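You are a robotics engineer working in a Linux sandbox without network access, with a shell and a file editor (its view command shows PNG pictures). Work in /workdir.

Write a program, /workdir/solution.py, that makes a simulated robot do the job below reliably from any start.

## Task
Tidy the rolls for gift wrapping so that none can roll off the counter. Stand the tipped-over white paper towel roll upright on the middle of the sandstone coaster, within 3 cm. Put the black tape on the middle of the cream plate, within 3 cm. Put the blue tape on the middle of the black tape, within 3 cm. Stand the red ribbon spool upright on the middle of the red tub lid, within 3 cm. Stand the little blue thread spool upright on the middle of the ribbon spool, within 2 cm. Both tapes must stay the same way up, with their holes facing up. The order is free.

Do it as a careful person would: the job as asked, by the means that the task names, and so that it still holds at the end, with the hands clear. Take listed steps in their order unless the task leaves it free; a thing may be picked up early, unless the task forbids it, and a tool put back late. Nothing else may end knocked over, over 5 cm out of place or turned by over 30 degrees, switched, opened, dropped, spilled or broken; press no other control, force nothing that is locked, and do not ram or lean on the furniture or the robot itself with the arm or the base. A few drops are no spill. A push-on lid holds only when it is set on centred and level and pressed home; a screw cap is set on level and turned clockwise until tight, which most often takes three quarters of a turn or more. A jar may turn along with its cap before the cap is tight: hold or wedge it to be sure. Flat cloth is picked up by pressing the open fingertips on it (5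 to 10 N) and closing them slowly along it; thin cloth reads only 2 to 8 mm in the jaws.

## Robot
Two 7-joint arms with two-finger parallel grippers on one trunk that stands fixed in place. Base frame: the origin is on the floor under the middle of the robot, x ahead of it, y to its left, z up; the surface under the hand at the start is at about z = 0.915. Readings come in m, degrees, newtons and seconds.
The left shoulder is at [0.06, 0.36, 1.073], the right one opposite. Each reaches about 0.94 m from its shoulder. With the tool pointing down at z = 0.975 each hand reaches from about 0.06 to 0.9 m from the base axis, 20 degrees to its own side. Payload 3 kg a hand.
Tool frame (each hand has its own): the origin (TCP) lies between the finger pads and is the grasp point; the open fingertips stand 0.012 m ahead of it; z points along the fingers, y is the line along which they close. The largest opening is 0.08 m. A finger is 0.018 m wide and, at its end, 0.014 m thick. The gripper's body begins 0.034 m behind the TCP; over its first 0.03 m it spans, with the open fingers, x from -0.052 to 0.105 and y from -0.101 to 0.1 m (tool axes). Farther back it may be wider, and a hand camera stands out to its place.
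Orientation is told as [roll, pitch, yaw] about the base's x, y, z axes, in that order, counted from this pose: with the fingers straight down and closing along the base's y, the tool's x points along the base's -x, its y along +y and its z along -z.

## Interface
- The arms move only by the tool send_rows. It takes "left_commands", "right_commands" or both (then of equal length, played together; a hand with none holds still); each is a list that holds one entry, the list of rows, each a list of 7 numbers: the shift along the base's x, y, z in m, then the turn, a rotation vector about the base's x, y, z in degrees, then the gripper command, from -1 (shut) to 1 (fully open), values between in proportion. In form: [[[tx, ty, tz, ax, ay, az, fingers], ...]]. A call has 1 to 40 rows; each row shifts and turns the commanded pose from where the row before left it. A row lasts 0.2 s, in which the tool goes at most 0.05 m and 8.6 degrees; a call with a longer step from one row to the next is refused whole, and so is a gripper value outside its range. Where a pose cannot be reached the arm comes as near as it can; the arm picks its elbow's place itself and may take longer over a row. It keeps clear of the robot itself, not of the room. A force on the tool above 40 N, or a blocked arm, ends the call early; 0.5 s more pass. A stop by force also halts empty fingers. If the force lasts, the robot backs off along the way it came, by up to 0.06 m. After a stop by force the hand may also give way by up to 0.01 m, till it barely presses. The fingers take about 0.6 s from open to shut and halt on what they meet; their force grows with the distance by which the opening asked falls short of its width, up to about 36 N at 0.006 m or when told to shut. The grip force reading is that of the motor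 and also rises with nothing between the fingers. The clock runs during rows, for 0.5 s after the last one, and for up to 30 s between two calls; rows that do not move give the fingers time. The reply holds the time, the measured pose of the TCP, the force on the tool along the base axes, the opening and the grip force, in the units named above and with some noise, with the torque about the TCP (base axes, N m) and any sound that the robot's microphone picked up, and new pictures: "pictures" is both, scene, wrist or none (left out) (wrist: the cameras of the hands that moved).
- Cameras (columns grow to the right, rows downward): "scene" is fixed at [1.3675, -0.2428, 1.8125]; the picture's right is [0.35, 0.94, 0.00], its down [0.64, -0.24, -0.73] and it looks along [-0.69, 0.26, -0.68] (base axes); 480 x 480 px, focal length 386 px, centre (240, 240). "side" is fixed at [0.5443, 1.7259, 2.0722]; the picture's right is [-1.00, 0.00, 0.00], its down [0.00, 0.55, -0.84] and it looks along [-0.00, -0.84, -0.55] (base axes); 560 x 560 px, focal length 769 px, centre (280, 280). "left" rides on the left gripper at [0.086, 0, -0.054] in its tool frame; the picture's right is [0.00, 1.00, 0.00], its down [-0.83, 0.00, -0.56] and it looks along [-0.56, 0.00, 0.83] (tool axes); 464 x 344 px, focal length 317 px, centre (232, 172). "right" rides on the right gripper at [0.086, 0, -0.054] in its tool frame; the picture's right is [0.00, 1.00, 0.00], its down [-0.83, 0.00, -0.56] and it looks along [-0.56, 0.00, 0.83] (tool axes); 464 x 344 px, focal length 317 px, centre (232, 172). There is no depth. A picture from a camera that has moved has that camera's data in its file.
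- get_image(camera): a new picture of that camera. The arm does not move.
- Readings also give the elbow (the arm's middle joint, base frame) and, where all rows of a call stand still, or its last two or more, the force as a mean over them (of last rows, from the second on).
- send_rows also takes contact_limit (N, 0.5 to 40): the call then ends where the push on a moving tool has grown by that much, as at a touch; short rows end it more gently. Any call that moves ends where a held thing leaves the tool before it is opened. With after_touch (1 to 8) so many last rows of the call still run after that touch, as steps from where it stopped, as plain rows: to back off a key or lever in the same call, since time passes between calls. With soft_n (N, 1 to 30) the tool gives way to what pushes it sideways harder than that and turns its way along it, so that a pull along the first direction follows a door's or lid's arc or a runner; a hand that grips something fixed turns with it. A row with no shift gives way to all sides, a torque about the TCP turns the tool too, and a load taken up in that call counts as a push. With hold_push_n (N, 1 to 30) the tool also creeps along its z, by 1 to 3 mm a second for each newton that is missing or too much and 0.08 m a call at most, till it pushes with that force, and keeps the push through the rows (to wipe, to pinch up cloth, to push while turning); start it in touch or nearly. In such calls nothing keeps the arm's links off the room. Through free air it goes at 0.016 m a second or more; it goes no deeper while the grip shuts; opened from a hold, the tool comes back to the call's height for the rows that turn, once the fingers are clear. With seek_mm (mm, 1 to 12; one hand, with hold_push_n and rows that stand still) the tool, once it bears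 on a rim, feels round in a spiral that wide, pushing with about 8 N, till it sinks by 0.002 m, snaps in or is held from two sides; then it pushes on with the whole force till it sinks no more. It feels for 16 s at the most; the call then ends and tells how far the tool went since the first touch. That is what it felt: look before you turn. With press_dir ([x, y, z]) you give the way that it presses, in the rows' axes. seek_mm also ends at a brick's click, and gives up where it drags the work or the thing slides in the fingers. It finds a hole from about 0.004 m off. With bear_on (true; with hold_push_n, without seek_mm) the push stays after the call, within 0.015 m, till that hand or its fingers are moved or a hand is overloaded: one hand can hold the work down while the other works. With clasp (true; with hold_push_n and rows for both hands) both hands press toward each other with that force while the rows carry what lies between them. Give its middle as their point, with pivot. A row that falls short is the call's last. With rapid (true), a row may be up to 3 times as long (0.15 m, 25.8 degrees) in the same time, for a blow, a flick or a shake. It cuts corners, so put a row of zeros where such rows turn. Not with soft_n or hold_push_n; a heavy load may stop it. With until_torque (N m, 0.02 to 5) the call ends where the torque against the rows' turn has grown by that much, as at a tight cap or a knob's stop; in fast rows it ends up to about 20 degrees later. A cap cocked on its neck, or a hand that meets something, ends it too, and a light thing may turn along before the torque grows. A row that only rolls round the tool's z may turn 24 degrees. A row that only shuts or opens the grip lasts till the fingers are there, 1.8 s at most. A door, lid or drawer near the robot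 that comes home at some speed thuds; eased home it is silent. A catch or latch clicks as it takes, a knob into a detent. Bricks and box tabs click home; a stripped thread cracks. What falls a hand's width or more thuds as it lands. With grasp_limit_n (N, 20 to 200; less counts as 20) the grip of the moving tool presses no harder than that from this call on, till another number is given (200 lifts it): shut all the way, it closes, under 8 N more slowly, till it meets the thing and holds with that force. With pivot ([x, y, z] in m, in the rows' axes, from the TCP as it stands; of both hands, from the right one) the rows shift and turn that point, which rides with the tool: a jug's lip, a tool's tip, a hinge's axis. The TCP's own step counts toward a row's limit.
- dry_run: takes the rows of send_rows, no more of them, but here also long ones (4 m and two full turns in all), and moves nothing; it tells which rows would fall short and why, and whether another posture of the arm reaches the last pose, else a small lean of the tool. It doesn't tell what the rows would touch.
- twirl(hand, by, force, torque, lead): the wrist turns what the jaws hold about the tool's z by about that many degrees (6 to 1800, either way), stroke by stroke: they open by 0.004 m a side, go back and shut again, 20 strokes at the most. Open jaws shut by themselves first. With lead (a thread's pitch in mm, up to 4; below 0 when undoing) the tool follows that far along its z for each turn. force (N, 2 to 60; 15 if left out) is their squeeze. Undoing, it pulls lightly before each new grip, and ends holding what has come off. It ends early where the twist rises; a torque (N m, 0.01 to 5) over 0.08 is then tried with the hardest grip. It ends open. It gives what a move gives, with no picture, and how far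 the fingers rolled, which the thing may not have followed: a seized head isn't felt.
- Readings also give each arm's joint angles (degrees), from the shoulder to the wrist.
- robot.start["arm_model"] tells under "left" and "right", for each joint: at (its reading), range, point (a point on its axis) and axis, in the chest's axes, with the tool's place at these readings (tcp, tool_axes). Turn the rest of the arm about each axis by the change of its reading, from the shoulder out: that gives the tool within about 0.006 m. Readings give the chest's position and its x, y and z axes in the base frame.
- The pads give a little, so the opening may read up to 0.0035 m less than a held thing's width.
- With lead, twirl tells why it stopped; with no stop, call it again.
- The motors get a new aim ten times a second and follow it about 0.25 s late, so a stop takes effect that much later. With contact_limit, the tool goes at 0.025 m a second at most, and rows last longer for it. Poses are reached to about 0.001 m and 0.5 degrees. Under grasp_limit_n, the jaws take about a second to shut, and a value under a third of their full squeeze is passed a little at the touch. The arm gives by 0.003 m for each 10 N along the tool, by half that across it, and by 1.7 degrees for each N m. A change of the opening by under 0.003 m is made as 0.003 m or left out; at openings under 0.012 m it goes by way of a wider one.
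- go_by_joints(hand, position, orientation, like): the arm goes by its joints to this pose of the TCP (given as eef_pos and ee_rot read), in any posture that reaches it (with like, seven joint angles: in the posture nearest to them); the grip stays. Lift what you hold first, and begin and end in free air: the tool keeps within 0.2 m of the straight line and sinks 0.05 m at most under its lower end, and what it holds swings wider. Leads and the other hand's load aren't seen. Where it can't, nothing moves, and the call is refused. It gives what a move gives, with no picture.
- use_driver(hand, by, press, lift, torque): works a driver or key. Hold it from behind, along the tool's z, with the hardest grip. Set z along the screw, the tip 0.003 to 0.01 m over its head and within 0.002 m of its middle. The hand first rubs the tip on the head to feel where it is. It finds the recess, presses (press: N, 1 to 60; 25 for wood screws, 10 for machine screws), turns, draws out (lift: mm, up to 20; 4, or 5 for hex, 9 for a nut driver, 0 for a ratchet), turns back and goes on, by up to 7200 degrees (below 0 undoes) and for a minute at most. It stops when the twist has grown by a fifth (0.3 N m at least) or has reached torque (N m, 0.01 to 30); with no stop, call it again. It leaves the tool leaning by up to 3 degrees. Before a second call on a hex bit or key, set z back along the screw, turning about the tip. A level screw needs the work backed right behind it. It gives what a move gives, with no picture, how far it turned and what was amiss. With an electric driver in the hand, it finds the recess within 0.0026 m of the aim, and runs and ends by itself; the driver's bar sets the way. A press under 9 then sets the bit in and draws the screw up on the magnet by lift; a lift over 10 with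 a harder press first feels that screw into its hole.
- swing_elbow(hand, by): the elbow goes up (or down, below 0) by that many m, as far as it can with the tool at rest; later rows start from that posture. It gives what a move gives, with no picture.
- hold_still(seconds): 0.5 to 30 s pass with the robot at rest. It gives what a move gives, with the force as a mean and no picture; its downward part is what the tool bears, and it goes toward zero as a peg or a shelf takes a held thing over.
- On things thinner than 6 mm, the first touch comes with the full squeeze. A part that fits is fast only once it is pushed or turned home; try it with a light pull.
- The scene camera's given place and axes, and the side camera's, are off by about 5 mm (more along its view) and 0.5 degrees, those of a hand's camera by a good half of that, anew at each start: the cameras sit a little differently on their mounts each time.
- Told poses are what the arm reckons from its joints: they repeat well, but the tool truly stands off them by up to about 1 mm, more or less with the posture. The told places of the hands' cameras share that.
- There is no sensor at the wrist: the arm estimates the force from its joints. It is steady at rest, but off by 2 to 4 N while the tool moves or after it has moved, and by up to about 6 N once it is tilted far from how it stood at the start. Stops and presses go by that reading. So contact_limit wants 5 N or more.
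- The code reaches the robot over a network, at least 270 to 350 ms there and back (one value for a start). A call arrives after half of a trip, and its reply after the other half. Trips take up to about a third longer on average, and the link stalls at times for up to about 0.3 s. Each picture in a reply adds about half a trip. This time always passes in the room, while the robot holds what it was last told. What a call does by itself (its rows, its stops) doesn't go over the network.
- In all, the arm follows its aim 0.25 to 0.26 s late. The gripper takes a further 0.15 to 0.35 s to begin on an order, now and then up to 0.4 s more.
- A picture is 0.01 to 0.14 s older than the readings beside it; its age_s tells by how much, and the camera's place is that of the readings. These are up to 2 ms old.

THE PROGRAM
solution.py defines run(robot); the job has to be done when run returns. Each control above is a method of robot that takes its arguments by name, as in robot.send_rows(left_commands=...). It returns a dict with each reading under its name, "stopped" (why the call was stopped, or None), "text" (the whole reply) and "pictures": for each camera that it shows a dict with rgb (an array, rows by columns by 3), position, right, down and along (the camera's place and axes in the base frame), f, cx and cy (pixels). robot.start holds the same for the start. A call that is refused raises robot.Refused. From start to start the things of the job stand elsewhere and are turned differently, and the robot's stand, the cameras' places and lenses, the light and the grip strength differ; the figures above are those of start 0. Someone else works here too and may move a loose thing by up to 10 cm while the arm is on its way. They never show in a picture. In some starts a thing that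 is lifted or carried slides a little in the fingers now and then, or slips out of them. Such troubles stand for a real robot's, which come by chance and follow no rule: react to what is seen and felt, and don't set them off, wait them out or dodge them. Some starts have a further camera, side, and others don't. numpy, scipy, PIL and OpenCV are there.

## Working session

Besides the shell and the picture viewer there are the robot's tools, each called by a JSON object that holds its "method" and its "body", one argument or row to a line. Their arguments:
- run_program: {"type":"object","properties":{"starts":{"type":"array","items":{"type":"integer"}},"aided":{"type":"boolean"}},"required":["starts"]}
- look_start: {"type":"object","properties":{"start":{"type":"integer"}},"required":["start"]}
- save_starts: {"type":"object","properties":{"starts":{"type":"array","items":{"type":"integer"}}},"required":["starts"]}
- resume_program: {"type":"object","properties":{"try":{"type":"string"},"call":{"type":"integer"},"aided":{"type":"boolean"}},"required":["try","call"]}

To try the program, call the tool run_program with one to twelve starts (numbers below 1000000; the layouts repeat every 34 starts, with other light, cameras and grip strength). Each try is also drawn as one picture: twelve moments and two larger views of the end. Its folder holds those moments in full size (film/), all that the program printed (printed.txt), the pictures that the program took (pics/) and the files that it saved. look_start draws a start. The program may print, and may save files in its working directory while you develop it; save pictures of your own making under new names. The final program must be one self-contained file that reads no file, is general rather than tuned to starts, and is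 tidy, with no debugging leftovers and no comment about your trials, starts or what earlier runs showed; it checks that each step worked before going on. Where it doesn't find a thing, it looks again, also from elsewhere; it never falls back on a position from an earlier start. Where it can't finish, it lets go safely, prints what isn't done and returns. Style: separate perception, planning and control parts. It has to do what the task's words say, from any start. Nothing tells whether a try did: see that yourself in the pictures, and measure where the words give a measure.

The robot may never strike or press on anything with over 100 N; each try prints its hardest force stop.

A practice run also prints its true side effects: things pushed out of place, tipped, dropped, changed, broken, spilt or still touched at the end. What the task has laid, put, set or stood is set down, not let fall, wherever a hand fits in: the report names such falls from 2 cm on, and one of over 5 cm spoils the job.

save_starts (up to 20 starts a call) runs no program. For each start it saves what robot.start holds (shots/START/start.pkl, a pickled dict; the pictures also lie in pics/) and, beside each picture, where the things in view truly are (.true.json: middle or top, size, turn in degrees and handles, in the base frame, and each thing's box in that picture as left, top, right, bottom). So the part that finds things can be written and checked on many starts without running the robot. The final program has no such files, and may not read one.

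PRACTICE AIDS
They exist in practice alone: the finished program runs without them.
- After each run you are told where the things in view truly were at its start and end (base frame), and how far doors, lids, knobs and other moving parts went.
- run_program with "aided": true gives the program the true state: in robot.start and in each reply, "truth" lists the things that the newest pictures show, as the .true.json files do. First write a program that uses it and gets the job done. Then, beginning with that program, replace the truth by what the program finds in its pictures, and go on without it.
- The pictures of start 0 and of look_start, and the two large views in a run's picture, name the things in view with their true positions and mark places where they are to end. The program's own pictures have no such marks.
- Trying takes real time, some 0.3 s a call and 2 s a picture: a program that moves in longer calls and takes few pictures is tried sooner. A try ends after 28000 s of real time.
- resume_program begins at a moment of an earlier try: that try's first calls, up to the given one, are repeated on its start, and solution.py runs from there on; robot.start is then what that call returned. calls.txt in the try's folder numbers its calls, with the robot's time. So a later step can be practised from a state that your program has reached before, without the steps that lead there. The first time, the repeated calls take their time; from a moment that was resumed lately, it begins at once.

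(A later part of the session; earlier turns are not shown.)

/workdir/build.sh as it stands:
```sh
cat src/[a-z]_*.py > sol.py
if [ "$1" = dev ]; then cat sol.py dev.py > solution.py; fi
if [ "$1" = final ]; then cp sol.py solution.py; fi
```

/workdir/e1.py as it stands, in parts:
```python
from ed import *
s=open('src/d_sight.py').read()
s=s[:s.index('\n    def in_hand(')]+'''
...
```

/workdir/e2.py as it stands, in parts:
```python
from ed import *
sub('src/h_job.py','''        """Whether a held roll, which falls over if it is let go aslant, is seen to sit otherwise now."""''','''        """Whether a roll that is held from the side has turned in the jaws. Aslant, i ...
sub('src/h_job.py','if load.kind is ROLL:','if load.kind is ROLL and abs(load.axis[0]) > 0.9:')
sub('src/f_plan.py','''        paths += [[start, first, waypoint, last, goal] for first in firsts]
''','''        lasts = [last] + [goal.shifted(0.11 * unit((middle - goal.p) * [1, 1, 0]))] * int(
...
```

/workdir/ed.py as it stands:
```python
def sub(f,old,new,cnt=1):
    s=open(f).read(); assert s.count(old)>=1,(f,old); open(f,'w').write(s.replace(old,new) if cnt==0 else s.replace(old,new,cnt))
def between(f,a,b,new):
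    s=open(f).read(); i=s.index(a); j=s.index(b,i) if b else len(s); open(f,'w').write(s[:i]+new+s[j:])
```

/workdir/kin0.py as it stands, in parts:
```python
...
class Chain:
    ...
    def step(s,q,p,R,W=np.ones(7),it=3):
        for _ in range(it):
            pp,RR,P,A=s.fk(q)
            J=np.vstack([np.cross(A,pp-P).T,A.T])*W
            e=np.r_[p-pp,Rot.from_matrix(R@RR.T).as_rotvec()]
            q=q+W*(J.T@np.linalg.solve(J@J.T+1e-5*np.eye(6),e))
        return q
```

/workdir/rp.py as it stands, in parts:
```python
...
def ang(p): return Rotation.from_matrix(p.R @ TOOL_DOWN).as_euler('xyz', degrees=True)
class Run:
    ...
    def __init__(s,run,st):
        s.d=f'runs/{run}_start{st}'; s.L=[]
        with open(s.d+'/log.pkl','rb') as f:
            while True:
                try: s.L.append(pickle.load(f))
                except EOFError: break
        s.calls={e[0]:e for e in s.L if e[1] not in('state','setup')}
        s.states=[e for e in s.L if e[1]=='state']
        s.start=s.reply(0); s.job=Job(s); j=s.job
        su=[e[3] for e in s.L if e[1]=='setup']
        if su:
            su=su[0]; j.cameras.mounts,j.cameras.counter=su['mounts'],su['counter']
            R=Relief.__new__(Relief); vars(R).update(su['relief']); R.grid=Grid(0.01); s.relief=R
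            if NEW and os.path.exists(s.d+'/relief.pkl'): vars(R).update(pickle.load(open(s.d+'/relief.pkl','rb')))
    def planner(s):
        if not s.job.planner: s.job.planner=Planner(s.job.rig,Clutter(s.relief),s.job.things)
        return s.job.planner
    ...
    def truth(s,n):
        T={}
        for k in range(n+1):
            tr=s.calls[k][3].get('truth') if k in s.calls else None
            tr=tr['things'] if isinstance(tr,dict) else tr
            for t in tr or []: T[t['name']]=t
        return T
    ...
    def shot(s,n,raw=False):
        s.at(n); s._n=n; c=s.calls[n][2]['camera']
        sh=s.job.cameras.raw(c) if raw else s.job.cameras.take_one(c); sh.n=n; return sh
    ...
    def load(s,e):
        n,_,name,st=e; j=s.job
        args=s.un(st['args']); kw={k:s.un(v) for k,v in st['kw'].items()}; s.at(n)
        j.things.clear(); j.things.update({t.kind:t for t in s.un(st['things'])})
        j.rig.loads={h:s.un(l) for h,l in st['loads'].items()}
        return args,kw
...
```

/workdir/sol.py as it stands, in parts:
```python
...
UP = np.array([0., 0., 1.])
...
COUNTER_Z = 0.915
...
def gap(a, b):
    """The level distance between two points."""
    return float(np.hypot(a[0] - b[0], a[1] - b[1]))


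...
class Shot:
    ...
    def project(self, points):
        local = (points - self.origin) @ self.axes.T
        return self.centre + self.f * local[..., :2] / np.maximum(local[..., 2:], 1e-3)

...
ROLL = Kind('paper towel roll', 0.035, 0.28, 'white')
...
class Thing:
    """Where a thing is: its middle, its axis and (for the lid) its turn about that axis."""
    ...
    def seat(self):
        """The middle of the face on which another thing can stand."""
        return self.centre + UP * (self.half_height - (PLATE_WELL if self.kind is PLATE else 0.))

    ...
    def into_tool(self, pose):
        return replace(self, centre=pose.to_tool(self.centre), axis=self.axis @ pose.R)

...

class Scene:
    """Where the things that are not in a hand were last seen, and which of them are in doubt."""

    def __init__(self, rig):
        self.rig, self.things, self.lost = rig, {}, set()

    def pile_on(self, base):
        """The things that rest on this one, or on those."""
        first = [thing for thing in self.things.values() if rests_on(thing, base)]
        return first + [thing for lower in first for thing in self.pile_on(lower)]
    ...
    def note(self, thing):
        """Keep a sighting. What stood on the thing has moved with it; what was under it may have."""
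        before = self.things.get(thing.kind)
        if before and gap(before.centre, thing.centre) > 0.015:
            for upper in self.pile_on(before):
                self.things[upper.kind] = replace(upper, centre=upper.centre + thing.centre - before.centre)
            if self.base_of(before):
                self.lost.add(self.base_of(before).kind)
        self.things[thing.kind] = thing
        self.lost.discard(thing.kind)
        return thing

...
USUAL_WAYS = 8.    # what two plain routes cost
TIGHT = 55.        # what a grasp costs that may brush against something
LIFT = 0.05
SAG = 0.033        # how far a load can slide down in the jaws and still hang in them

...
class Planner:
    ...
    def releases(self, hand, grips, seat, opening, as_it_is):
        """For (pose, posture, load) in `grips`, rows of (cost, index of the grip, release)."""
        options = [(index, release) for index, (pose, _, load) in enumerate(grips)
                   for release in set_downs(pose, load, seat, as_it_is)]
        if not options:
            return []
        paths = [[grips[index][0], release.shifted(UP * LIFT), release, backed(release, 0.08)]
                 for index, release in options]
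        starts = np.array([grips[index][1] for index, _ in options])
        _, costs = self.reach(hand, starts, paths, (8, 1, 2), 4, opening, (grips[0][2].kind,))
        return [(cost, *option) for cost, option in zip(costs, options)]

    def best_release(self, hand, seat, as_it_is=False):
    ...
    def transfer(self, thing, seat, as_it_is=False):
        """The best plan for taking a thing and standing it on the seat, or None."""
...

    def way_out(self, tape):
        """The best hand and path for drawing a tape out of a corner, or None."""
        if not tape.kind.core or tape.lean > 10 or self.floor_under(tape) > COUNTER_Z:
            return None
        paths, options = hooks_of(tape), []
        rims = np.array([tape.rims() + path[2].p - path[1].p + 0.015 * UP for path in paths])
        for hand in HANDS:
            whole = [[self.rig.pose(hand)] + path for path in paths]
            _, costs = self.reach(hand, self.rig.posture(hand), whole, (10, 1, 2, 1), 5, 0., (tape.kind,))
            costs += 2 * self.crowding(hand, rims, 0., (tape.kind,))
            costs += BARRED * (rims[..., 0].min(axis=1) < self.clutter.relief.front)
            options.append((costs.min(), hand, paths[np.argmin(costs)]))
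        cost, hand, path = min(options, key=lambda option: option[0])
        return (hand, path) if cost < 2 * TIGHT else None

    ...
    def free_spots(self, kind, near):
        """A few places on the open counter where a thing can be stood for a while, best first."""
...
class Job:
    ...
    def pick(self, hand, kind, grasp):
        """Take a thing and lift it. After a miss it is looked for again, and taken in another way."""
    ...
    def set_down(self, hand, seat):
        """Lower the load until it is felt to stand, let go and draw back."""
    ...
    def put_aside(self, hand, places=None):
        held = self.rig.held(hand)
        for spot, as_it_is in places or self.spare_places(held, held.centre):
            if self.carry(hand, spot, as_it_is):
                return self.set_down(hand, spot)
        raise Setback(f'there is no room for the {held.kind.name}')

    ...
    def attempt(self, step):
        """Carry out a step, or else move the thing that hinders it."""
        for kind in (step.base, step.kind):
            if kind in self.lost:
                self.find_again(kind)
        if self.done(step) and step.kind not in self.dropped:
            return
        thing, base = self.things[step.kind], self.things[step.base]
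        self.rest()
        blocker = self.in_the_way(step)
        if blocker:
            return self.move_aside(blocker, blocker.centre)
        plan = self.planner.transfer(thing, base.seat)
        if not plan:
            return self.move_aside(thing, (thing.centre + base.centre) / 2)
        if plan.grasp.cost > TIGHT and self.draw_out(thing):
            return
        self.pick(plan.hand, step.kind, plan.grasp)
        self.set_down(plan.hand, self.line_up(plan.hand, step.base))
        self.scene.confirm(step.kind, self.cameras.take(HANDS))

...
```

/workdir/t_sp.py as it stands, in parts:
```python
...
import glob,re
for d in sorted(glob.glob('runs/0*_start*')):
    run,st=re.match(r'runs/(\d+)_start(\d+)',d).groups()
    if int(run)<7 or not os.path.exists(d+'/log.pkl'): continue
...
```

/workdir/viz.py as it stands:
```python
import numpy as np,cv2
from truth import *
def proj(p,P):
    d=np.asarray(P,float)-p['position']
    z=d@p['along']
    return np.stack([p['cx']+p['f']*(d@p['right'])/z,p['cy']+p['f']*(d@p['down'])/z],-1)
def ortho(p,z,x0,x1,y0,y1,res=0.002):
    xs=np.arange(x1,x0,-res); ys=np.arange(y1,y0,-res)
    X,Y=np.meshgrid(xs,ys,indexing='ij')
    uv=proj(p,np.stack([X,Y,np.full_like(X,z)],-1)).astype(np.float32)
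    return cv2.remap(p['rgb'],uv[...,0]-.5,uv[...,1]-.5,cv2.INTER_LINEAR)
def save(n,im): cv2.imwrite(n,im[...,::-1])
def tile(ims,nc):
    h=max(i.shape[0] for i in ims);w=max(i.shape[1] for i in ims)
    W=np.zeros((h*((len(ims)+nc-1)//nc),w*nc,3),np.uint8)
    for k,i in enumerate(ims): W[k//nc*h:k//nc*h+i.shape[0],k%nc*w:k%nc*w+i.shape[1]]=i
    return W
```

```bash
cd /workdir && for s in 133 141; do echo == $s; awk '/pick left thread/{f=1} /attempt paper/{f=0} f' runs/018_start$s/log.txt | grep -v "viewpoint\|swin" | cut -c1-190 | sed -E 's/ q \([^)]*\)//' | head -48; done
```

```text
== 133
 209.9 pick left thread spool 
 214.6   #118 send l 10 (358 528 1025) (0 24 -10) F (1 1 2) w 59.0/0 
 214.6   track thread spool [le119] -> <thread spool (319 535 931) l0 b0 q0.86 w0.71 err(-0 -0 0) t0> 0.0s
 216.8   #120 send l 4 (338 532 975) (0 24 -10) F (-0 1 0) w 59.0/0 
 216.8   track thread spool [le121] -> <thread spool (319 534 931) l0 b0 q0.93 w0.78 err(0 -1 0) t0> 0.0s
 218.3   #122 send l 1 (334 532 968) (-0 24 -10) F (0 1 0) w 59.0/0 
 221.1   #123 send l 10 (319 534 934) (-0 24 -10) F (2 1 0) w 59.0/0 
 222.5   #124 send l 1 (319 534 934) (-0 24 -10) F (2 1 1) w 24.8/32 
 224.1   #125 send l 4 (318 534 983) (0 24 -10) F (1 0 -0) w 24.8/32 
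 224.1 line_up left ribbon spool
 224.1   best_release left -> [9.76 <(821 477 1077)(-0 24 -115)>] 7.7s
 235.8   #126 send l 26 (637 498 1078) (-0 24 -98) F (-1 2 2) w 0.0/24 stopped in row 17 (left hand): the held thing left the tool; the comma
 235.8 SETBACK in line_up the thread spool slipped
 236.8   #127 send l 1 (637 498 1078) (-0 24 -98) F (-2 2 2) w 0.0/25 
 236.8 give_up_load left
 236.8 let_go left <thread spool (637 498 931) l0 b-27 q0.93 w0.78 err(21 51 0) t180>
 238.4   #128 send l 1 (637 498 1078) (-0 24 -98) F (-2 2 2) w 59.0/0 
 239.4   #129 send l 1 (636 492 1090) (-0 24 -98) F (-0 1 2) w 59.0/0 
 241.1   #130 send l 4 (634 473 1132) (-0 24 -98) F (-1 2 2) w 59.0/0 
 242.5   #131 send l 3 (631 450 1188) (-0 24 -98) F (-1 2 1) w 59.0/0 
 242.5 attempt thread spool
 242.5 find_again thread spool
 244.8   #132 send l 6 (639 606 1290) (0 11 -91) F (-1 2 2) w 59.0/0 
 249.2   #134 send l 14 (697 350 1286) (-25 18 174) F (-2 3 2) w 59.0/0 
 249.2   find thread spool [le133 le135] -> <thread spool (615 447 931) l0 b0 q0.77 w1.08 err(-1 -0 0) t180> 0.6s
 249.2   look_closely thread spool [le133 le135] -> None 0.1s
 256.6   #136 send l 26 (401 522 1361) (0 10 0) F (0 -0 0) w 59.0/0 
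 257.7   transfer thread spool (822 477 1058) -> <plan 12 left g(615 447 933)(-0 -10 10) r(822 477 1077)(-0 -10 10)> 0.7s
 257.7 pick left thread spool 
 261.2   #138 send l 10 (598 443 1033) (0 -10 10) F (0 0 1) w 59.0/0 
 261.2   track thread spool [le139] -> <thread spool (616 446 931) l0 b0 q0.83 w0.68 err(0 -1 0) t180> 0.1s
 263.4   #140 send l 4 (609 445 977) (-0 -10 10) F (0 -1 2) w 59.0/0 
 263.4   track thread spool [le141] -> <thread spool (617 447 931) l0 b0 q0.82 w0.67 err(1 -0 0) t180> 0.1s
 265.0   #142 send l 1 (611 446 969) (-0 -10 10) F (-0 0 1) w 59.0/0 
 267.6   #143 send l 9 (616 446 935) (-0 -10 10) F (1 -0 1) w 59.0/0 
 269.8   #144 send l 1 (616 446 935) (-0 -10 10) F (0 -0 1) w 24.8/32 
 271.4   #145 send l 4 (617 447 983) (0 -10 10) F (-0 -1 0) w 24.8/32 
 271.4 line_up left ribbon spool
 271.4   best_release left -> [7.53 <(821 477 1078)(-0 -10 10)>] 1.3s
 276.1   #146 send l 12 (821 477 1128) (-0 -10 10) F (-0 0 -0) w 24.8/32 
 276.1   has_turned left -> [False <thread spool (822 477 1125) l0 b119 q0.82 w0.67 err(1 0 1) t180>] 0.0s
 281.9   #147 send r 18 (576 122 1348) (0 -25 55) F (1 1 -3) w 54.0/0 
 281.9   track ribbon spool [le148 ri149 sc150 si151] -> <ribbon spool (821 477 1038) l0 b75 q1.00 w2.88 err(-1 -0 0) t0> 0.0s
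 286.4   #152 send l 9 (821 478 1095) (0 -10 10) F (-1 -0 3) w 24.8/32 
 286.4   track ribbon spool [le153 ri154 sc155 si156] -> <ribbon spool (821 477 1038) l0 b75 q1.00 w2.39 err(-1 -0 0) t0> 0.0s
 286.4 set_down left (822 477 1058)
 290.7   #157 send l 9 (821 476 1077) (0 -10 10) F (0 -1 3) w 24.8/32 stopped in row 8 (left hand): the force on the tool changed by as much
 290.7 let_go left <thread spool (822 477 1074) l0 b-126 q0.82 w0.67 err(1 1 0) t180>
== 141
 214.5 pick left thread spool 
 219.6   #118 send l 10 (366 406 1025) (0 24 10) F (0 -1 -0) w 58.8/0 
 219.6   track thread spool [le119] -> <thread spool (327 398 931) l0 b0 q1.00 w0.85 err(-0 0 0) t0> 0.0s
 221.7   #120 send l 4 (345 402 975) (0 24 10) F (0 -1 -0) w 58.8/0 
 221.7   track thread spool [le121] -> <thread spool (327 398 931) l0 b0 q0.92 w0.77 err(0 0 0) t0> 0.1s
 223.3   #122 send l 1 (342 401 968) (0 24 10) F (0 -0 0) w 58.8/0 
 226.2   #123 send l 10 (327 398 933) (0 24 10) F (1 -1 -0) w 58.8/0 
 228.4   #124 send l 1 (327 398 933) (-0 24 10) F (0 -2 0) w 24.8/32 
 230.2   #125 send l 4 (327 398 983) (0 24 10) F (1 -2 -1) w 24.8/32 
 230.2 line_up left ribbon spool
 230.2   best_release left -> [9.04 <(719 434 1076)(-0 24 100)>] 8.4s
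 240.1   #126 send l 24 (396 405 984) (0 24 28) F (0 -2 -1) w 0.0/24 stopped in row 4 (left hand): the held thing left the tool; the comman
 240.1 SETBACK in line_up the thread spool slipped
 241.2   #127 send l 1 (397 405 984) (0 24 28) F (0 -2 -0) w 0.0/25 
 241.2 give_up_load left
 241.2 let_go left <thread spool (397 405 931) l1 b-15 q0.92 w0.77 err(18 2 2) t90>
 242.8   #128 send l 1 (397 405 984) (0 24 28) F (0 -2 -0) w 58.8/0 
 243.9   #129 send l 1 (402 408 997) (0 24 28) F (0 -1 -2) w 58.8/0 
 245.5   #130 send l 4 (419 417 1038) (0 24 28) F (0 -0 -0) w 58.8/0 
 247.0   #131 send l 3 (440 428 1094) (0 24 28) F (0 -2 -1) w 58.8/0 
 247.0 attempt thread spool
 247.0 find_again thread spool
 249.6   #132 send l 6 (342 536 1283) (-22 20 -3) F (0 -1 -1) w 58.8/0 
 253.0   #134 send l 8 (435 259 1286) (24 19 42) F (-0 0 -0) w 58.8/0 
 253.0   find thread spool [le133 le135] -> None 0.2s
 259.5   #136 send l 22 (583 395 1290) (-27 16 -124) F (-0 -3 -1) w 58.8/0 
 259.5   find thread spool [le133 le135 le137] -> <thread spool (379 404 930) l90 b20 q0.51 w0.85 err(-0 1 0) t90> 1.4s
 259.5   look_closely thread spool [le133 le135 le137] -> None 0.1s
 266.2   #138 send l 18 (400 521 1360) (0 10 0) F (2 -1 -1) w 58.8/0 
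 267.4   transfer thread spool (720 434 1058) -> <plan 11 left g(381 405 932)(-0 45 20) r(717 434 1076)(0 -45 5)> 2.0s
 267.4 pick left thread spool 
 272.4   #140 send l 10 (447 429 1004) (0 45 20) F (1 -1 -1) w 58.8/0 
 272.4   track thread spool [le141] -> <thread spool (379 403 930) l90 b22 q0.71 w0.56 err(0 0 0) t90> 0.1s
 274.7   #142 send l 4 (411 416 962) (-0 45 22) F (1 -1 -0) w 58.8/0 
 274.7   track thread spool [le143] -> <thread spool (379 403 930) l90 b19 q0.72 w0.57 err(0 0 0) t90> 0.1s
 276.5   #144 send l 1 (405 413 958) (0 45 19) F (0 -1 -1) w 58.8/0 
 279.4   #145 send l 10 (382 404 932) (0 45 19) F (0 -2 -1) w 58.8/0 
 280.8   #146 send l 1 (381 403 932) (0 45 19) F (0 -2 -2) w 24.4/32 
 282.4   #147 send l 4 (381 404 982) (0 45 19) F (1 -0 -2) w 24.4/32 
 282.4 line_up left ribbon spool
 282.4   best_release left -> [8.30 <(717 433 1076)(0 -45 4)>] 8.6s
 296.6   #148 send l 24 (717 434 1126) (0 -45 4) F (-0 -1 -2) w 24.4/32 
 296.6   has_turned left -> [False <thread spool (719 435 1124) l0 b94 q0.72 w0.57 err(0 1 -0) t0>] 0.0s
 300.8   #149 send r 14 (557 15 1348) (0 -26 69) F (1 3 1) w 53.6/0 
 300.8   track ribbon spool [le150 ri151 sc152 si153] -> <ribbon spool (720 434 1038) l0 b66 q1.00 w2.95 err(-0 0 0) t0> 0.0s
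 305.4   #154 send l 8 (717 432 1094) (0 -45 4) F (-2 0 -1) w 24.4/32 
 305.4   track ribbon spool [le155 ri156 sc157 si158] -> <ribbon spool (720 434 1038) l0 b66 q0.81 w2.01 err(-0 0 0) t0> 0.0s
 305.4 set_down left (720 434 1058)
```

```bash
cd /workdir && grep -h "has_turned" runs/018_*/log.txt | grep "paper" | cut -c1-170; echo; grep -h "confirm thread\|track ribbon\|let_go left <thread" runs/018_start145/log.txt | cut -c1-190; cat > t_sp2.py <<'EOF'
from rp import *
for st in (133,141,145):
    r=Run('018',st); N=max(r.calls); print(st,r.truth(N)['thread spool'])
EOF
python3 t_sp2.py
```

```text
 326.8   has_turned right -> [False <paper towel roll (630 -97 1111) l0 b105 q0.82 w1.02 err(-2 -3 0) t177>] 0.0s
 350.3   has_turned right -> [False <paper towel roll (623 -189 1112) l0 b7 q0.85 w1.01 err(-0 -0 3) t180>] 0.1s
 399.1   has_turned right -> [False <paper towel roll (515 -195 1111) l0 b81 q0.86 w0.81 err(-2 -6 -1) t179>] 0.0s
 308.0   has_turned right -> [False <paper towel roll (799 -227 1112) l0 b24 q0.45 w0.61 err(2 0 3) t179>] 0.1s
 343.6   has_turned right -> [False <paper towel roll (541 -287 1112) l0 b7 q0.78 w0.63 err(1 0 -0) t180>] 0.1s
 342.3   has_turned right -> [False <paper towel roll (543 -199 1113) l0 b20 q0.52 w0.36 err(1 -1 -0) t0>] 0.1s
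 346.1   has_turned right -> [False <paper towel roll (640 -315 1112) l0 b-51 q0.88 w0.79 err(-2 1 1) t180>] 0.1s
 346.1   has_turned right -> [False <paper towel roll (454 -432 1112) l0 b34 q0.86 w1.34 err(1 0 -1) t180>] 0.1s
 363.9   has_turned right -> [False <paper towel roll (616 -293 1111) l0 b94 q0.60 w0.79 err(0 1 1) t180>] 0.1s
 365.9   has_turned right -> [False <paper towel roll (566 -188 1112) l0 b105 q0.87 w0.58 err(1 1 -2) t179>] 0.1s
 338.7   has_turned right -> [False <paper towel roll (625 -229 1113) l0 b-153 q0.85 w1.24 err(1 0 2) t180>] 0.1s
 372.5   has_turned right -> [False <paper towel roll (503 -183 1112) l0 b-84 q0.83 w0.95 err(2 0 -2) t180>] 0.0s

 186.1   track ribbon spool [le102] -> <ribbon spool (420 448 935) l0 b0 q0.82 w0.67 err(1 -0 0) t0> 0.0s
 189.1   track ribbon spool [le104] -> <ribbon spool (420 448 935) l0 b0 q0.88 w0.73 err(1 -0 0) t0> 0.0s
 274.8   track ribbon spool [le141 ri142 sc143 si144] -> <ribbon spool (860 406 1038) l0 b140 q1.00 w2.75 err(1 0 0) t0> 0.0s
 279.6   track ribbon spool [le146 ri147 sc148 si149] -> <ribbon spool (860 406 1038) l0 b140 q1.00 w2.32 err(1 -0 0) t0> 0.0s
 285.3 let_go left <thread spool (859 405 1074) l0 b-10 q1.00 w0.85 err(-4 4 -3) t16>
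 290.9   confirm thread spool [le156 ri157] -> [True <thread spool (871 401 1074) l0 b-10 q0.43 w0.25 err(5 4 0) t0>] 0.5s
 390.1   track ribbon spool [le203 sc204 si205] -> <ribbon spool (860 406 1038) l0 b140 q0.90 w1.71 err(1 -0 0) t0> 0.0s
 390.1   confirm thread spool [le203 sc204 si205] -> [True <thread spool (866 397 1074) l0 b-10 q0.67 w1.39 err(0 0 0) t0>] 1.1s
133 {'name': 'thread spool', 'centre': [0.821, 0.476, 1.074], 'size': [0.029, 0.029, 0.032], 'yaw': 162.0, 'tilt': 180, 'foot_top_z': [1.058, 1.09]}
141 {'name': 'thread spool', 'centre': [0.72, 0.433, 1.074], 'size': [0.029, 0.029, 0.032], 'yaw': 7.0, 'tilt': 0, 'foot_top_z': [1.058, 1.09]}
145 {'name': 'thread spool', 'centre': [0.866, 0.397, 1.074], 'size': [0.029, 0.029, 0.032], 'yaw': 103.0, 'tilt': 0, 'foot_top_z': [1.058, 1.09]}
```

```bash
cd /workdir && grep -n "track paper" runs/008_start29/log.txt runs/009_start23/log.txt | cut -c1-170; cat > t_v.py <<'EOF'
from rp import *
def crop(sh,c,half,size=400):
    p=sh.project(np.array(c)); im=cv2.getRectSubPix(sh.rgb,(2*half,2*half),(float(p[0]),float(p[1])))
    return cv2.resize(im,(size,size),interpolation=cv2.INTER_CUBIC)
r=Run('018',133); ims=[]
for n in (119,121,139,141): ims.append(crop(r.shot(n),r.truth(n)['thread spool']['centre'],65))
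for run,st in (('008',29),('009',23)):
    r=Run(run,st); es=[e for e in r.states if e[2]=='track' and e[3]['args'][0][1]==ROLL.name and r.truth(e[0])['paper towel roll']['tilt'] not in range(20,160)]
    for e in es[-2:]:
        (k,shots),_=r.load(e); t=r.truth(e[0])['paper towel roll']; print(run,st,e[0],t['tilt'])
        ims.append(crop(shots[0],np.add(t['centre'],[0,0,0.14]),140))
save('v.png',tile(ims,4))
EOF
python3 t_v.py
```

```text
runs/008_start29/log.txt:177: 317.8   track paper towel roll [ri163 sc164 si165] -> <paper towel roll (868 -430 950) l90 b166 q0.84 w0.98 err(-1 -2 -1) t90> 0.3s
runs/008_start29/log.txt:179: 322.2   track paper towel roll [ri167 sc168 si169] -> <paper towel roll (868 -429 950) l90 b166 q0.84 w0.78 err(-1 -1 -1) t90> 0.3s
runs/008_start29/log.txt:216: 391.2   track paper towel roll [ri194 sc195 si196] -> <paper towel roll (649 -247 1055) l0 b0 q0.98 w1.78 err(-2 -5 0) t180> 0.1s
runs/008_start29/log.txt:218: 395.5   track paper towel roll [ri198 sc199 si200] -> <paper towel roll (649 -247 1055) l0 b0 q0.94 w1.69 err(-2 -5 0) t180> 0.1s
runs/009_start23/log.txt:197: 349.4   track paper towel roll [ri192 sc193 si194] -> <paper towel roll (920 -428 950) l90 b166 q0.86 w1.15 err(1 -0 -1) t90> 0.4s
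runs/009_start23/log.txt:199: 352.9   track paper towel roll [ri196 sc197 si198] -> <paper towel roll (920 -428 950) l90 b166 q0.86 w1.05 err(1 -0 -1) t90> 0.4s
runs/009_start23/log.txt:230: 409.0   track paper towel roll [ri217 sc218 si219] -> <paper towel roll (917 -429 950) l90 b166 q0.58 w0.88 err(1 -1 -1) t90> 0.3s
runs/009_start23/log.txt:232: 412.3   track paper towel roll [ri221 sc222 si223] -> <paper towel roll (917 -429 950) l90 b166 q0.55 w0.80 err(1 -1 -1) t90> 0.3s
runs/009_start23/log.txt:308: 567.5   track paper towel roll [ri327 sc328 si329] -> <paper towel roll (558 -222 1055) l0 b0 q0.98 w1.69 err(-1 -2 0) t0> 0.1s
runs/009_start23/log.txt:310: 571.8   track paper towel roll [ri331 sc332 si333] -> <paper towel roll (558 -222 1055) l0 b0 q0.97 w1.60 err(-1 -2 0) t0> 0.1s
008 29 196 180
008 29 200 180
009 23 329 0
009 23 333 0
```

View /workdir/v.png

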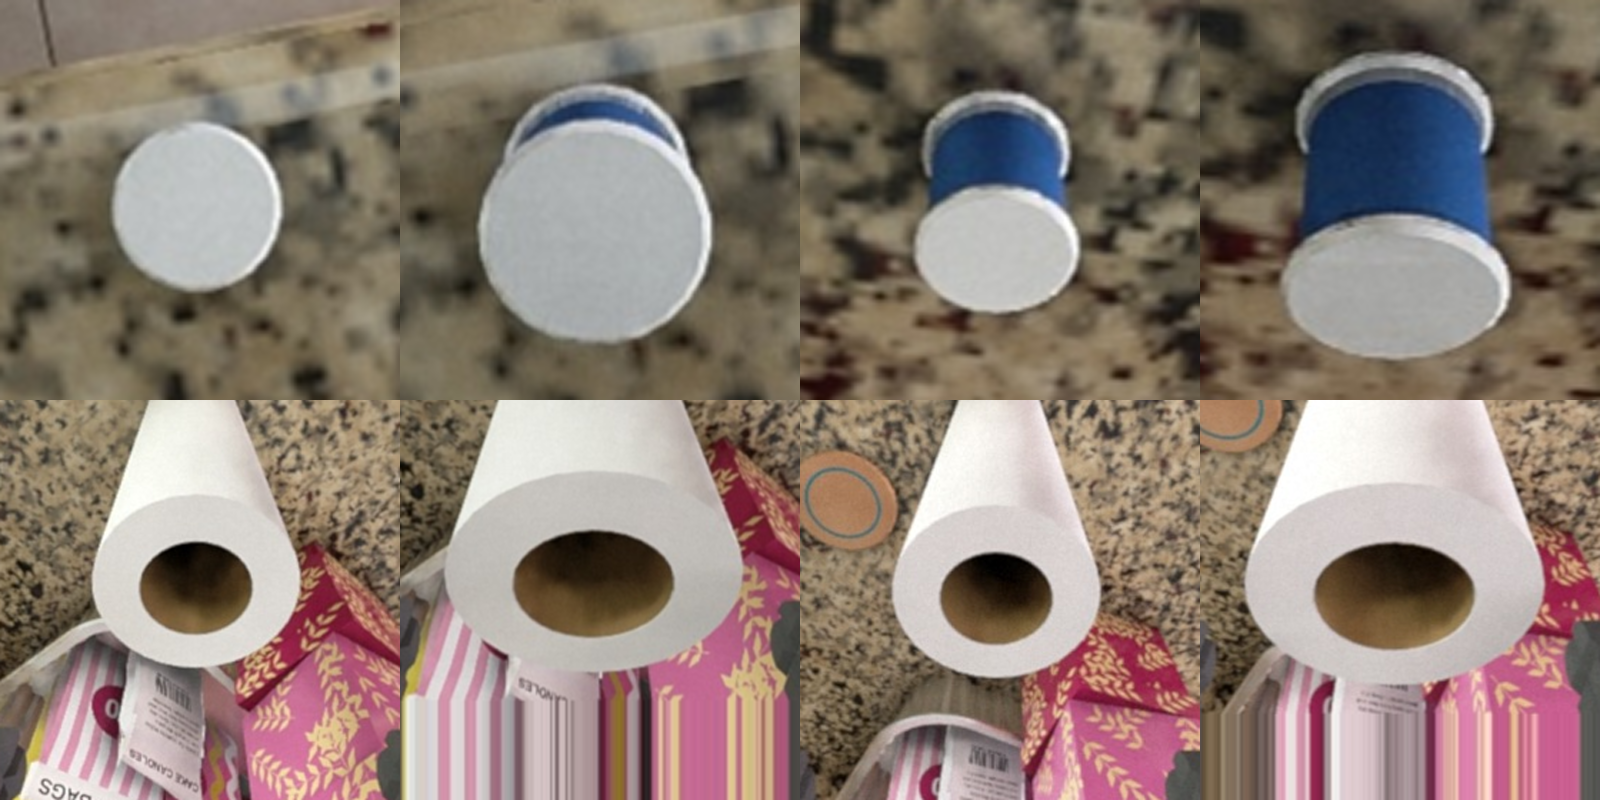

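```bash
cd /workdir && cat > t_top.py <<'EOF'
from rp import *
import glob,re,time
from multiprocessing import Pool
todo={}
for d in sorted(glob.glob('runs/0*_start*')):
    run,st=re.match(r'runs/(\d+)_start(\d+)',d).groups()
    if int(run)>=8 and int(run) not in (10,11,14,15,16) and os.path.exists(d+'/log.pkl'): todo[int(st)%34]=(run,st)
orig=S.set_downs
def one(k):
    run,st=todo[k]; r=Run(run,st); P=r.planner()
    es=[e for e in r.states if e[2]=='transfer' and e[3]['args'][0][1]==ROLL.name]
    if not es: return '%d none'%k
    (thing,seat,*_),_=r.load(es[0])
    thing=replace(thing,axis=thing.axis*np.sign(thing.axis[0])); P.things[ROLL]=thing
    out=[]
    for only in (0,1):
        S.set_downs=(lambda pose,load,seat,a=False:[p for p in orig(pose,load,seat,a) if (p.R@load.axis)[2]>0]) if only else orig
        p=P.transfer(thing,seat)
        out.append('none' if not p else '%.0f %s g%s r%s z%.0f %s'%(p.cost,p.hand[0],np.round(ang(p.grasp.pose)).astype(int),np.round(p.release.R[:,2],1),1000*p.release.p[2],'TOP' if (p.release.R@thing.into_tool(p.grasp.pose).axis)[2]>0 else 'inv'))
    return '%d x%.2f seat%s '%(k,thing.centre[0],np.round(seat[:2],2))+' | '.join(out)
with Pool(2) as p:
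    for l in p.imap(one,sorted(todo)): print(re.sub(' +',' ',l),flush=True)
EOF
timeout 570 python3 t_top.py
```

```text
0 x0.82 seat[ 0.55 -0.09] 13 r g[ 0 0 -14] r[ 0.7 0.7 -0. ] z1082 inv | 17 r g[ 0 -6 -14] r[0.5 0.9 0.1] z1062 TOP
1 x0.77 seat[ 0.72 -0.22] 12 r g[ 0 -12 -14] r[-0.3 0.9 -0.2] z1062 inv | 36 r g[ 0 6 166] r[ 1. -0.2 0.1] z1102 TOP
2 x0.82 seat[ 0.63 -0.26] 14 r g[ 0 -6 -14] r[ 1. -0.2 -0.1] z1062 inv | 20 r g[ 0 12 166] r[ 0.9 -0.5 0.2] z1102 TOP
3 x0.92 seat[ 0.72 -0.24] 32 r g[ 0 6 166] r[ 0.9 0.5 -0.1] z1142 inv | none
4 x0.82 seat[ 0.47 -0.41] 14 r g[ 0 0 166] r[ 0.7 0.7 -0. ] z1102 inv | 15 r g[ 0 6 166] r[ 0.5 -0.9 0.1] z1062 TOP
5 x0.82 seat[ 0.51 -0.2 ] 15 r g[ 0 -6 -14] r[ 0.5 0.9 -0.1] z1062 inv | 16 r g[ 0 -6 -14] r[0.5 0.9 0.1] z1082 TOP
6 x0.82 seat[ 0.8 -0.23] 20 r g[ 0 0 166] r[ 0.5 0.9 -0. ] z1142 inv | 115 r g[ 0 0 -14] r[-0. 1. -0.] z1042 TOP
7 x0.82 seat[ 0.54 -0.29] 14 r g[ 0 0 -14] r[ 0.7 -0.7 -0. ] z1082 inv | 14 r g[ 0 6 166] r[ 0.9 -0.5 0.1] z1082 TOP
8 x0.82 seat[ 0.54 -0.2 ] 15 r g[ 0 6 166] r[ 0.9 -0.5 0.1] z1062 TOP | 14 r g[ 0 6 166] r[ 1. -0.2 0.1] z1082 TOP
9 x0.82 seat[ 0.64 -0.32] 17 r g[ 0 -6 -14] r[ 1. -0.2 -0.1] z1062 inv | 75 r g[ 0 6 166] r[ 0.9 -0.5 0.1] z1062 TOP
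10 x0.87 seat[ 0.45 -0.43] 46 r g[ 0 -6 -14] r[ 0.7 0.7 -0.1] z1082 inv | 38 r g[ 0 12 166] r[-0.2 -0.9 0.2] z1082 TOP
11 x0.82 seat[ 0.62 -0.29] 15 r g[ 0 0 166] r[ 0.9 0.5 -0. ] z1122 inv | 26 r g[ 0 0 166] r[ 1. -0.2 -0. ] z1022 TOP
12 x0.82 seat[ 0.57 -0.19] 11 r g[ 0 -6 -14] r[ 0.7 0.7 -0.1] z1062 inv | 16 r g[ 0 -6 -14] r[0.7 0.7 0.1] z1062 TOP
13 x0.82 seat[ 0.62 -0.23] 16 r g[ 0 -6 -14] r[ 0.9 0.5 -0.1] z1062 inv | 19 r g[ 0 -6 -14] r[0.9 0.5 0.1] z1102 TOP
14 x0.77 seat[ 0.5 -0.18] 14 r g[ 0 0 -14] r[ 0.9 -0.5 -0. ] z1062 inv | 16 r g[ 0 0 166] r[ 0.9 -0.5 -0. ] z1062 TOP
15 x0.92 seat[ 0.67 -0.24] 21 r g[ 0 6 166] r[ 0.7 0.7 -0.1] z1142 inv | none
16 x0.77 seat[ 0.53 -0.16] 17 r g[ 0 0 -14] r[-0.9 0.5 -0. ] z1062 inv | 19 r g[ 0 0 166] r[ 1. 0. -0.] z1062 TOP
17 x0.92 seat[ 0.55 -0.34] 29 r g[ 0 6 166] r[ 1. 0.3 -0.1] z1122 inv | 56 r g[ 0 6 166] r[ 0.7 -0.7 0.1] z1002 TOP
18 x0.82 seat[ 0.6 -0.24] 14 r g[ 0 -6 -14] r[ 0.9 0.5 -0.1] z1062 inv | 19 r g[ 0 -6 -14] r[0.9 0.5 0.1] z1082 TOP
19 x0.82 seat[ 0.44 -0.43] 17 r g[ 0 -6 -14] r[ 0.3 -1. -0.1] z1062 inv | 18 r g[ 0 6 166] r[ 0. -1. 0.1] z1062 TOP
20 x0.87 seat[ 0.57 -0.2 ] 13 r g[ 0 -6 -14] r[ 0.5 0.9 -0.1] z1082 inv | 17 r g[ 0 -12 -14] r[0.5 0.9 0.2] z1082 TOP
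21 x0.87 seat[ 0.51 -0.47] 32 r g[ 0 12 166] r[ 0.5 -0.8 0.2] z1062 TOP | 32 r g[ 0 12 166] r[ 0.5 -0.8 0.2] z1062 TOP
22 x0.87 seat[ 0.69 -0.23] 20 r g[ 0 0 166] r[ 0.9 0.5 -0. ] z1142 inv | none
23 x0.92 seat[ 0.7 -0.31] 26 r g[ 0 6 166] r[ 1. 0.3 -0.1] z1122 inv | 55 r g[ 0 6 166] r[ 0.7 -0.7 0.1] z1002 TOP
24 x0.77 seat[ 0.56 -0.13] 12 r g[ 0 0 166] r[-0.7 0.7 -0. ] z1102 inv | 15 r g[ 0 0 -14] r[-0.7 0.7 -0. ] z1082 TOP
25 x0.82 seat[ 0.46 -0.37] 15 r g[ 0 0 -14] r[ 0.5 -0.9 -0. ] z1082 inv | 18 r g[ 0 6 166] r[ 0.5 -0.9 0.1] z1062 TOP
26 x0.87 seat[ 0.56 -0.1 ] 17 r g[ 0 6 166] r[ 0.5 0.9 -0.1] z1082 inv | 27 r g[ 0 6 166] r[ 1. -0.2 0.1] z1062 TOP
27 x0.82 seat[ 0.63 -0.1 ] 28 r g[ 0 0 166] r[ 0.5 0.9 -0. ] z1122 inv | 52 r g[ 0 0 -14] r[ 0.7 0.7 -0. ] z1042 TOP
```

```bash
cd /workdir && cp -r src src_018 && cat > t_top2.py <<'EOF'
from rp import *
import glob,re,time
from multiprocessing import Pool
todo={}
for d in sorted(glob.glob('runs/0*_start*')):
    run,st=re.match(r'runs/(\d+)_start(\d+)',d).groups()
    if int(run)>=8 and int(run) not in (10,11,14,15,16) and os.path.exists(d+'/log.pkl'): todo[int(st)%34]=(run,st)
orig=S.set_downs
S.set_downs=lambda pose,load,seat,a=False:[p for p in orig(pose,load,seat,a) if (p.R@load.axis)[2]>0]
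def one(k):
    run,st=todo[k]; r=Run(run,st); P=r.planner()
    es=[e for e in r.states if e[2]=='transfer' and e[3]['args'][0][1]==ROLL.name]
    (thing,seat,*_),_=r.load(es[0])
    thing=replace(thing,axis=thing.axis*np.sign(thing.axis[0])); P.things[ROLL]=thing
    out=[]
    for spot in P.free_spots(ROLL,np.r_[0.5,seat[1:]]):
        a=P.transfer(thing,spot); b=P.transfer(Thing(ROLL,spot+UP*0.14),seat)
        out.append('%s %s %s'%(np.round(spot[:2],2),a and round(a.cost),b and round(b.cost)))
    return '%d x%.2f seat%s '%(k,thing.centre[0],np.round(seat[:2],2))+' | '.join(out)
with Pool(2) as p:
    for l in p.imap(one,[1,3,6,9,10,15,17,21,22,23,27]): print(re.sub(' +',' ',l),flush=True)
EOF
timeout 570 python3 t_top2.py
```

```text
1 x0.77 seat[ 0.72 -0.22] [ 0.48 -0.18] 14 4 | [ 0.38 -0.25] 14 5 | [ 0.37 -0.13] 15 5
3 x0.92 seat[ 0.72 -0.24] [ 0.5 -0.24] 68 4 | [ 0.5 -0.36] 85 4 | [ 0.53 -0.12] None 4
6 x0.82 seat[ 0.8 -0.23] [ 0.48 -0.21] 18 6 | [ 0.4 -0.3] 16 7 | [ 0.4 -0.12] 16 7
9 x0.82 seat[ 0.64 -0.32] [ 0.48 -0.31] 19 3 | [ 0.4 -0.4] 20 4 | [ 0.45 -0.19] 18 4
10 x0.87 seat[ 0.45 -0.43] [ 0.54 -0.29] 46 3 | [ 0.42 -0.27] 40 3 | [ 0.46 -0.57] 65 3
15 x0.92 seat[ 0.67 -0.24] [ 0.5 -0.24] 41 4 | [ 0.5 -0.12] 40 4 | [ 0.5 -0.36] 54 4
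17 x0.92 seat[ 0.55 -0.34] [ 0.45 -0.47] 114 3 | [ 0.48 -0.19] 49 3 | [ 0.6 -0.2] 77 3
21 x0.87 seat[ 0.51 -0.47] [ 0.43 -0.33] 29 3 | [ 0.52 -0.25] 37 3 | [ 0.39 -0.53] 68 3
22 x0.87 seat[ 0.69 -0.23] [ 0.5 -0.23] 65 4 | [ 0.42 -0.32] 40 4 | [ 0.42 -0.14] 65 5
23 x0.92 seat[ 0.7 -0.31] [ 0.5 -0.31] 65 4 | [ 0.5 -0.19] 62 4 | [ 0.49 -0.43] 84 4
27 x0.82 seat[ 0.63 -0.1 ] [ 0.44 -0.13] 16 7 | [ 0.44 -0.25] 15 7 | [ 0.34 -0.06] 17 9
```

```bash
cd /workdir && cat > e3.py <<'EOF'
from ed import *
sub('src/d_sight.py','''class Scene:
''','''def toward_top(roll, before):
    """The lying roll with its axis toward its top.

    Its ends look alike, so the one farther from its last foot, or from the robot, counts as that.
    """
    foot = before.centre - before.axis * ROLL.height / 2 if before else np.zeros(3)
    return replace(roll, axis=roll.axis * np.copysign(1, roll.axis @ (roll.centre - foot)))


class Scene:
''')
sub('src/d_sight.py','''        before = self.things.get(thing.kind)
        if before and gap(''','''        before = self.things.get(thing.kind)
        if thing.kind is ROLL and thing.lean > 55:
            thing = toward_top(thing, before)
        if before and gap(''')
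sub('src/f_plan.py','''LIFT = 0.05
''','''TOP_DOWN = 14.     # what it costs to stand the roll on its top
REGRASP = 7.       # what it costs to take a thing a second time
LIFT = 0.05
''')
sub('src/f_plan.py','''        return [(cost, *option) for cost, option in zip(costs, options)]
''','''        if grips[0][2].kind is ROLL:
            costs += [TOP_DOWN * (release.R[2] @ grips[index][2].axis < -0.5) for index, release in options]
        return [(cost, *option) for cost, option in zip(costs, options)]
''')
sub('src/f_plan.py','''    def way_out(self, tape):''','''    def stopover(self, thing, seat, direct):
        """A plan and a spot for standing a lying thing up near the robot first, if that is easier."""
        if thing.lean > 55 and direct.cost > 2 * USUAL_WAYS + REGRASP:
            for spot in self.free_spots(thing.kind, np.r_[0.5, seat[1], COUNTER_Z]):
                plan = self.transfer(thing, spot)
                if plan and plan.cost + REGRASP < direct.cost:
                    return plan, spot
        return None, None

    def way_out(self, tape):''')
sub('src/h_job.py','''        self.pick(plan.hand, step.kind, plan.grasp)
        self.set_down(''','''        easier, spot = self.planner.stopover(thing, base.seat, plan)
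        if easier:
            self.pick(easier.hand, step.kind, easier.grasp)
            return self.put_aside(easier.hand, [(spot, False)])
        self.pick(plan.hand, step.kind, plan.grasp)
        self.set_down(''')
EOF
python3 e3.py && sh build.sh dev && awk 'length>110' sol.py; cat > t_top3.py <<'EOF'
from rp import *
import glob,re,time
from multiprocessing import Pool
todo={}
for d in sorted(glob.glob('runs/0*_start*')):
    run,st=re.match(r'runs/(\d+)_start(\d+)',d).groups()
    if int(run)>=8 and int(run) not in (10,11,14,15,16) and os.path.exists(d+'/log.pkl'): todo[int(st)%34]=(run,st)
def one(k):
    run,st=todo[k]; r=Run(run,st); P=r.planner()
    es=[e for e in r.states if e[2]=='transfer' and e[3]['args'][0][1]==ROLL.name]
    if not es: return '%d -'%k
    (thing,seat,*_),_=r.load(es[0])
    thing=toward_top(thing,None); P.things[ROLL]=thing
    f=lambda p:'%.0f %s z%.0f'%(p.cost,'TOP' if (p.release.R@thing.into_tool(p.grasp.pose).axis)[2]>0 else 'inv',1000*p.release.p[2]) if p else '-'
    p=P.transfer(thing,seat); q,spot=P.stopover(thing,seat,p) if p else (None,None)
    return '%d: %s / %s'%(k,f(p),f(q))
with Pool(2) as p:
    for l in p.imap(one,sorted(todo)): print(l,flush=True,end=' | ')
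EOF
nohup python3 t_top3.py > top3.txt 2>&1 &
sleep 560; cat top3.txt
```

```text
0: 17 TOP z1062 / - | 1: 26 inv z1062 / 14 TOP z1055 | 2: 20 TOP z1102 / - | 3: 46 inv z1142 / - | 4: 15 TOP z1062 / - | 5: 16 TOP z1082 / - | 6: 34 inv z1142 / 18 TOP z1035 | 7: 14 TOP z1082 / - | 8: 14 TOP z1082 / - | 9: 31 inv z1062 / 19 TOP z1055 | 10: 38 TOP z1082 / - | 11: 26 TOP z1022 / 18 TOP z1055 | 12: 16 TOP z1062 / - | 13: 19 TOP z1102 / - | 14: 16 TOP z1062 / - | 15: 35 inv z1142 / - | 16: 19 TOP z1062 / - | 17: 46 inv z1122 / 33 inv z1135 | 18: 19 TOP z1082 / - | 19: 18 TOP z1062 / - | 20: 17 TOP z1082 / - | 
```

```bash
cd /workdir; cat top3.txt | tr '|' '\n' | tail -14 | paste -sd'|'; pgrep -fa t_top3 | head -2; sh build.sh dev && python3 -c "import ast;ast.parse(open('solution.py').read());print('ok')"; sed -n '/def attempt/,/def inspect/p' src/h_job.py
```

```text
 21: 32 TOP z1062 / - | 22: 34 inv z1142 / - | 23: 40 inv z1122 / - | 24: 15 TOP z1082 / - | 25: 18 TOP z1062 / - | 26: 27 TOP z1062 / 17 TOP z1035 | 27: 42 inv z1122 / 16 TOP z1055 | 28: 17 TOP z1062 / - | 29: 44 TOP z1062 / 34 TOP z1035 | 30: 23 TOP z1082 / - | 31: 19 TOP z1102 / - | 32: 17 TOP z1062 / - | 33: 28 TOP z1102 / 15 TOP z1055 | 
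ok
    def attempt(self, step):
        """Carry out a step, or else move the thing that hinders it."""
        for kind in (step.base, step.kind):
            if kind in self.lost:
                self.find_again(kind)
        if self.done(step) and step.kind not in self.dropped:
            return
        thing, base = self.things[step.kind], self.things[step.base]
        self.rest()
        blocker = self.in_the_way(step)
        if blocker:
            return self.move_aside(blocker, blocker.centre)
        plan = self.planner.transfer(thing, base.seat)
        if not plan:
            return self.move_aside(thing, (thing.centre + base.centre) / 2)
        if plan.grasp.cost > TIGHT and self.draw_out(thing):
            return
        easier, spot = self.planner.stopover(thing, base.seat, plan)
        if easier:
            self.pick(easier.hand, step.kind, easier.grasp)
            return self.put_aside(easier.hand, [(spot, False)])
        self.pick(plan.hand, step.kind, plan.grasp)
        self.set_down(plan.hand, self.line_up(plan.hand, step.base))
        self.scene.confirm(step.kind, self.cameras.take(HANDS))

    def inspect(self):
```

```bash
cd /workdir && sed -i 's/^REGRASP = 7\.       #/REGRASP = 10.      #/; s/direct.cost > 2 \* USUAL_WAYS + REGRASP/direct.cost > 1.5 * USUAL_WAYS + REGRASP/' src/f_plan.py && sh build.sh dev && grep -n "REGRASP" solution.py
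```

```text
999:REGRASP = 10.      # what it costs to take a thing a second time
1352:        if thing.lean > 55 and direct.cost > 1.5 * USUAL_WAYS + REGRASP:
1355:                if plan and plan.cost + REGRASP < direct.cost:
```

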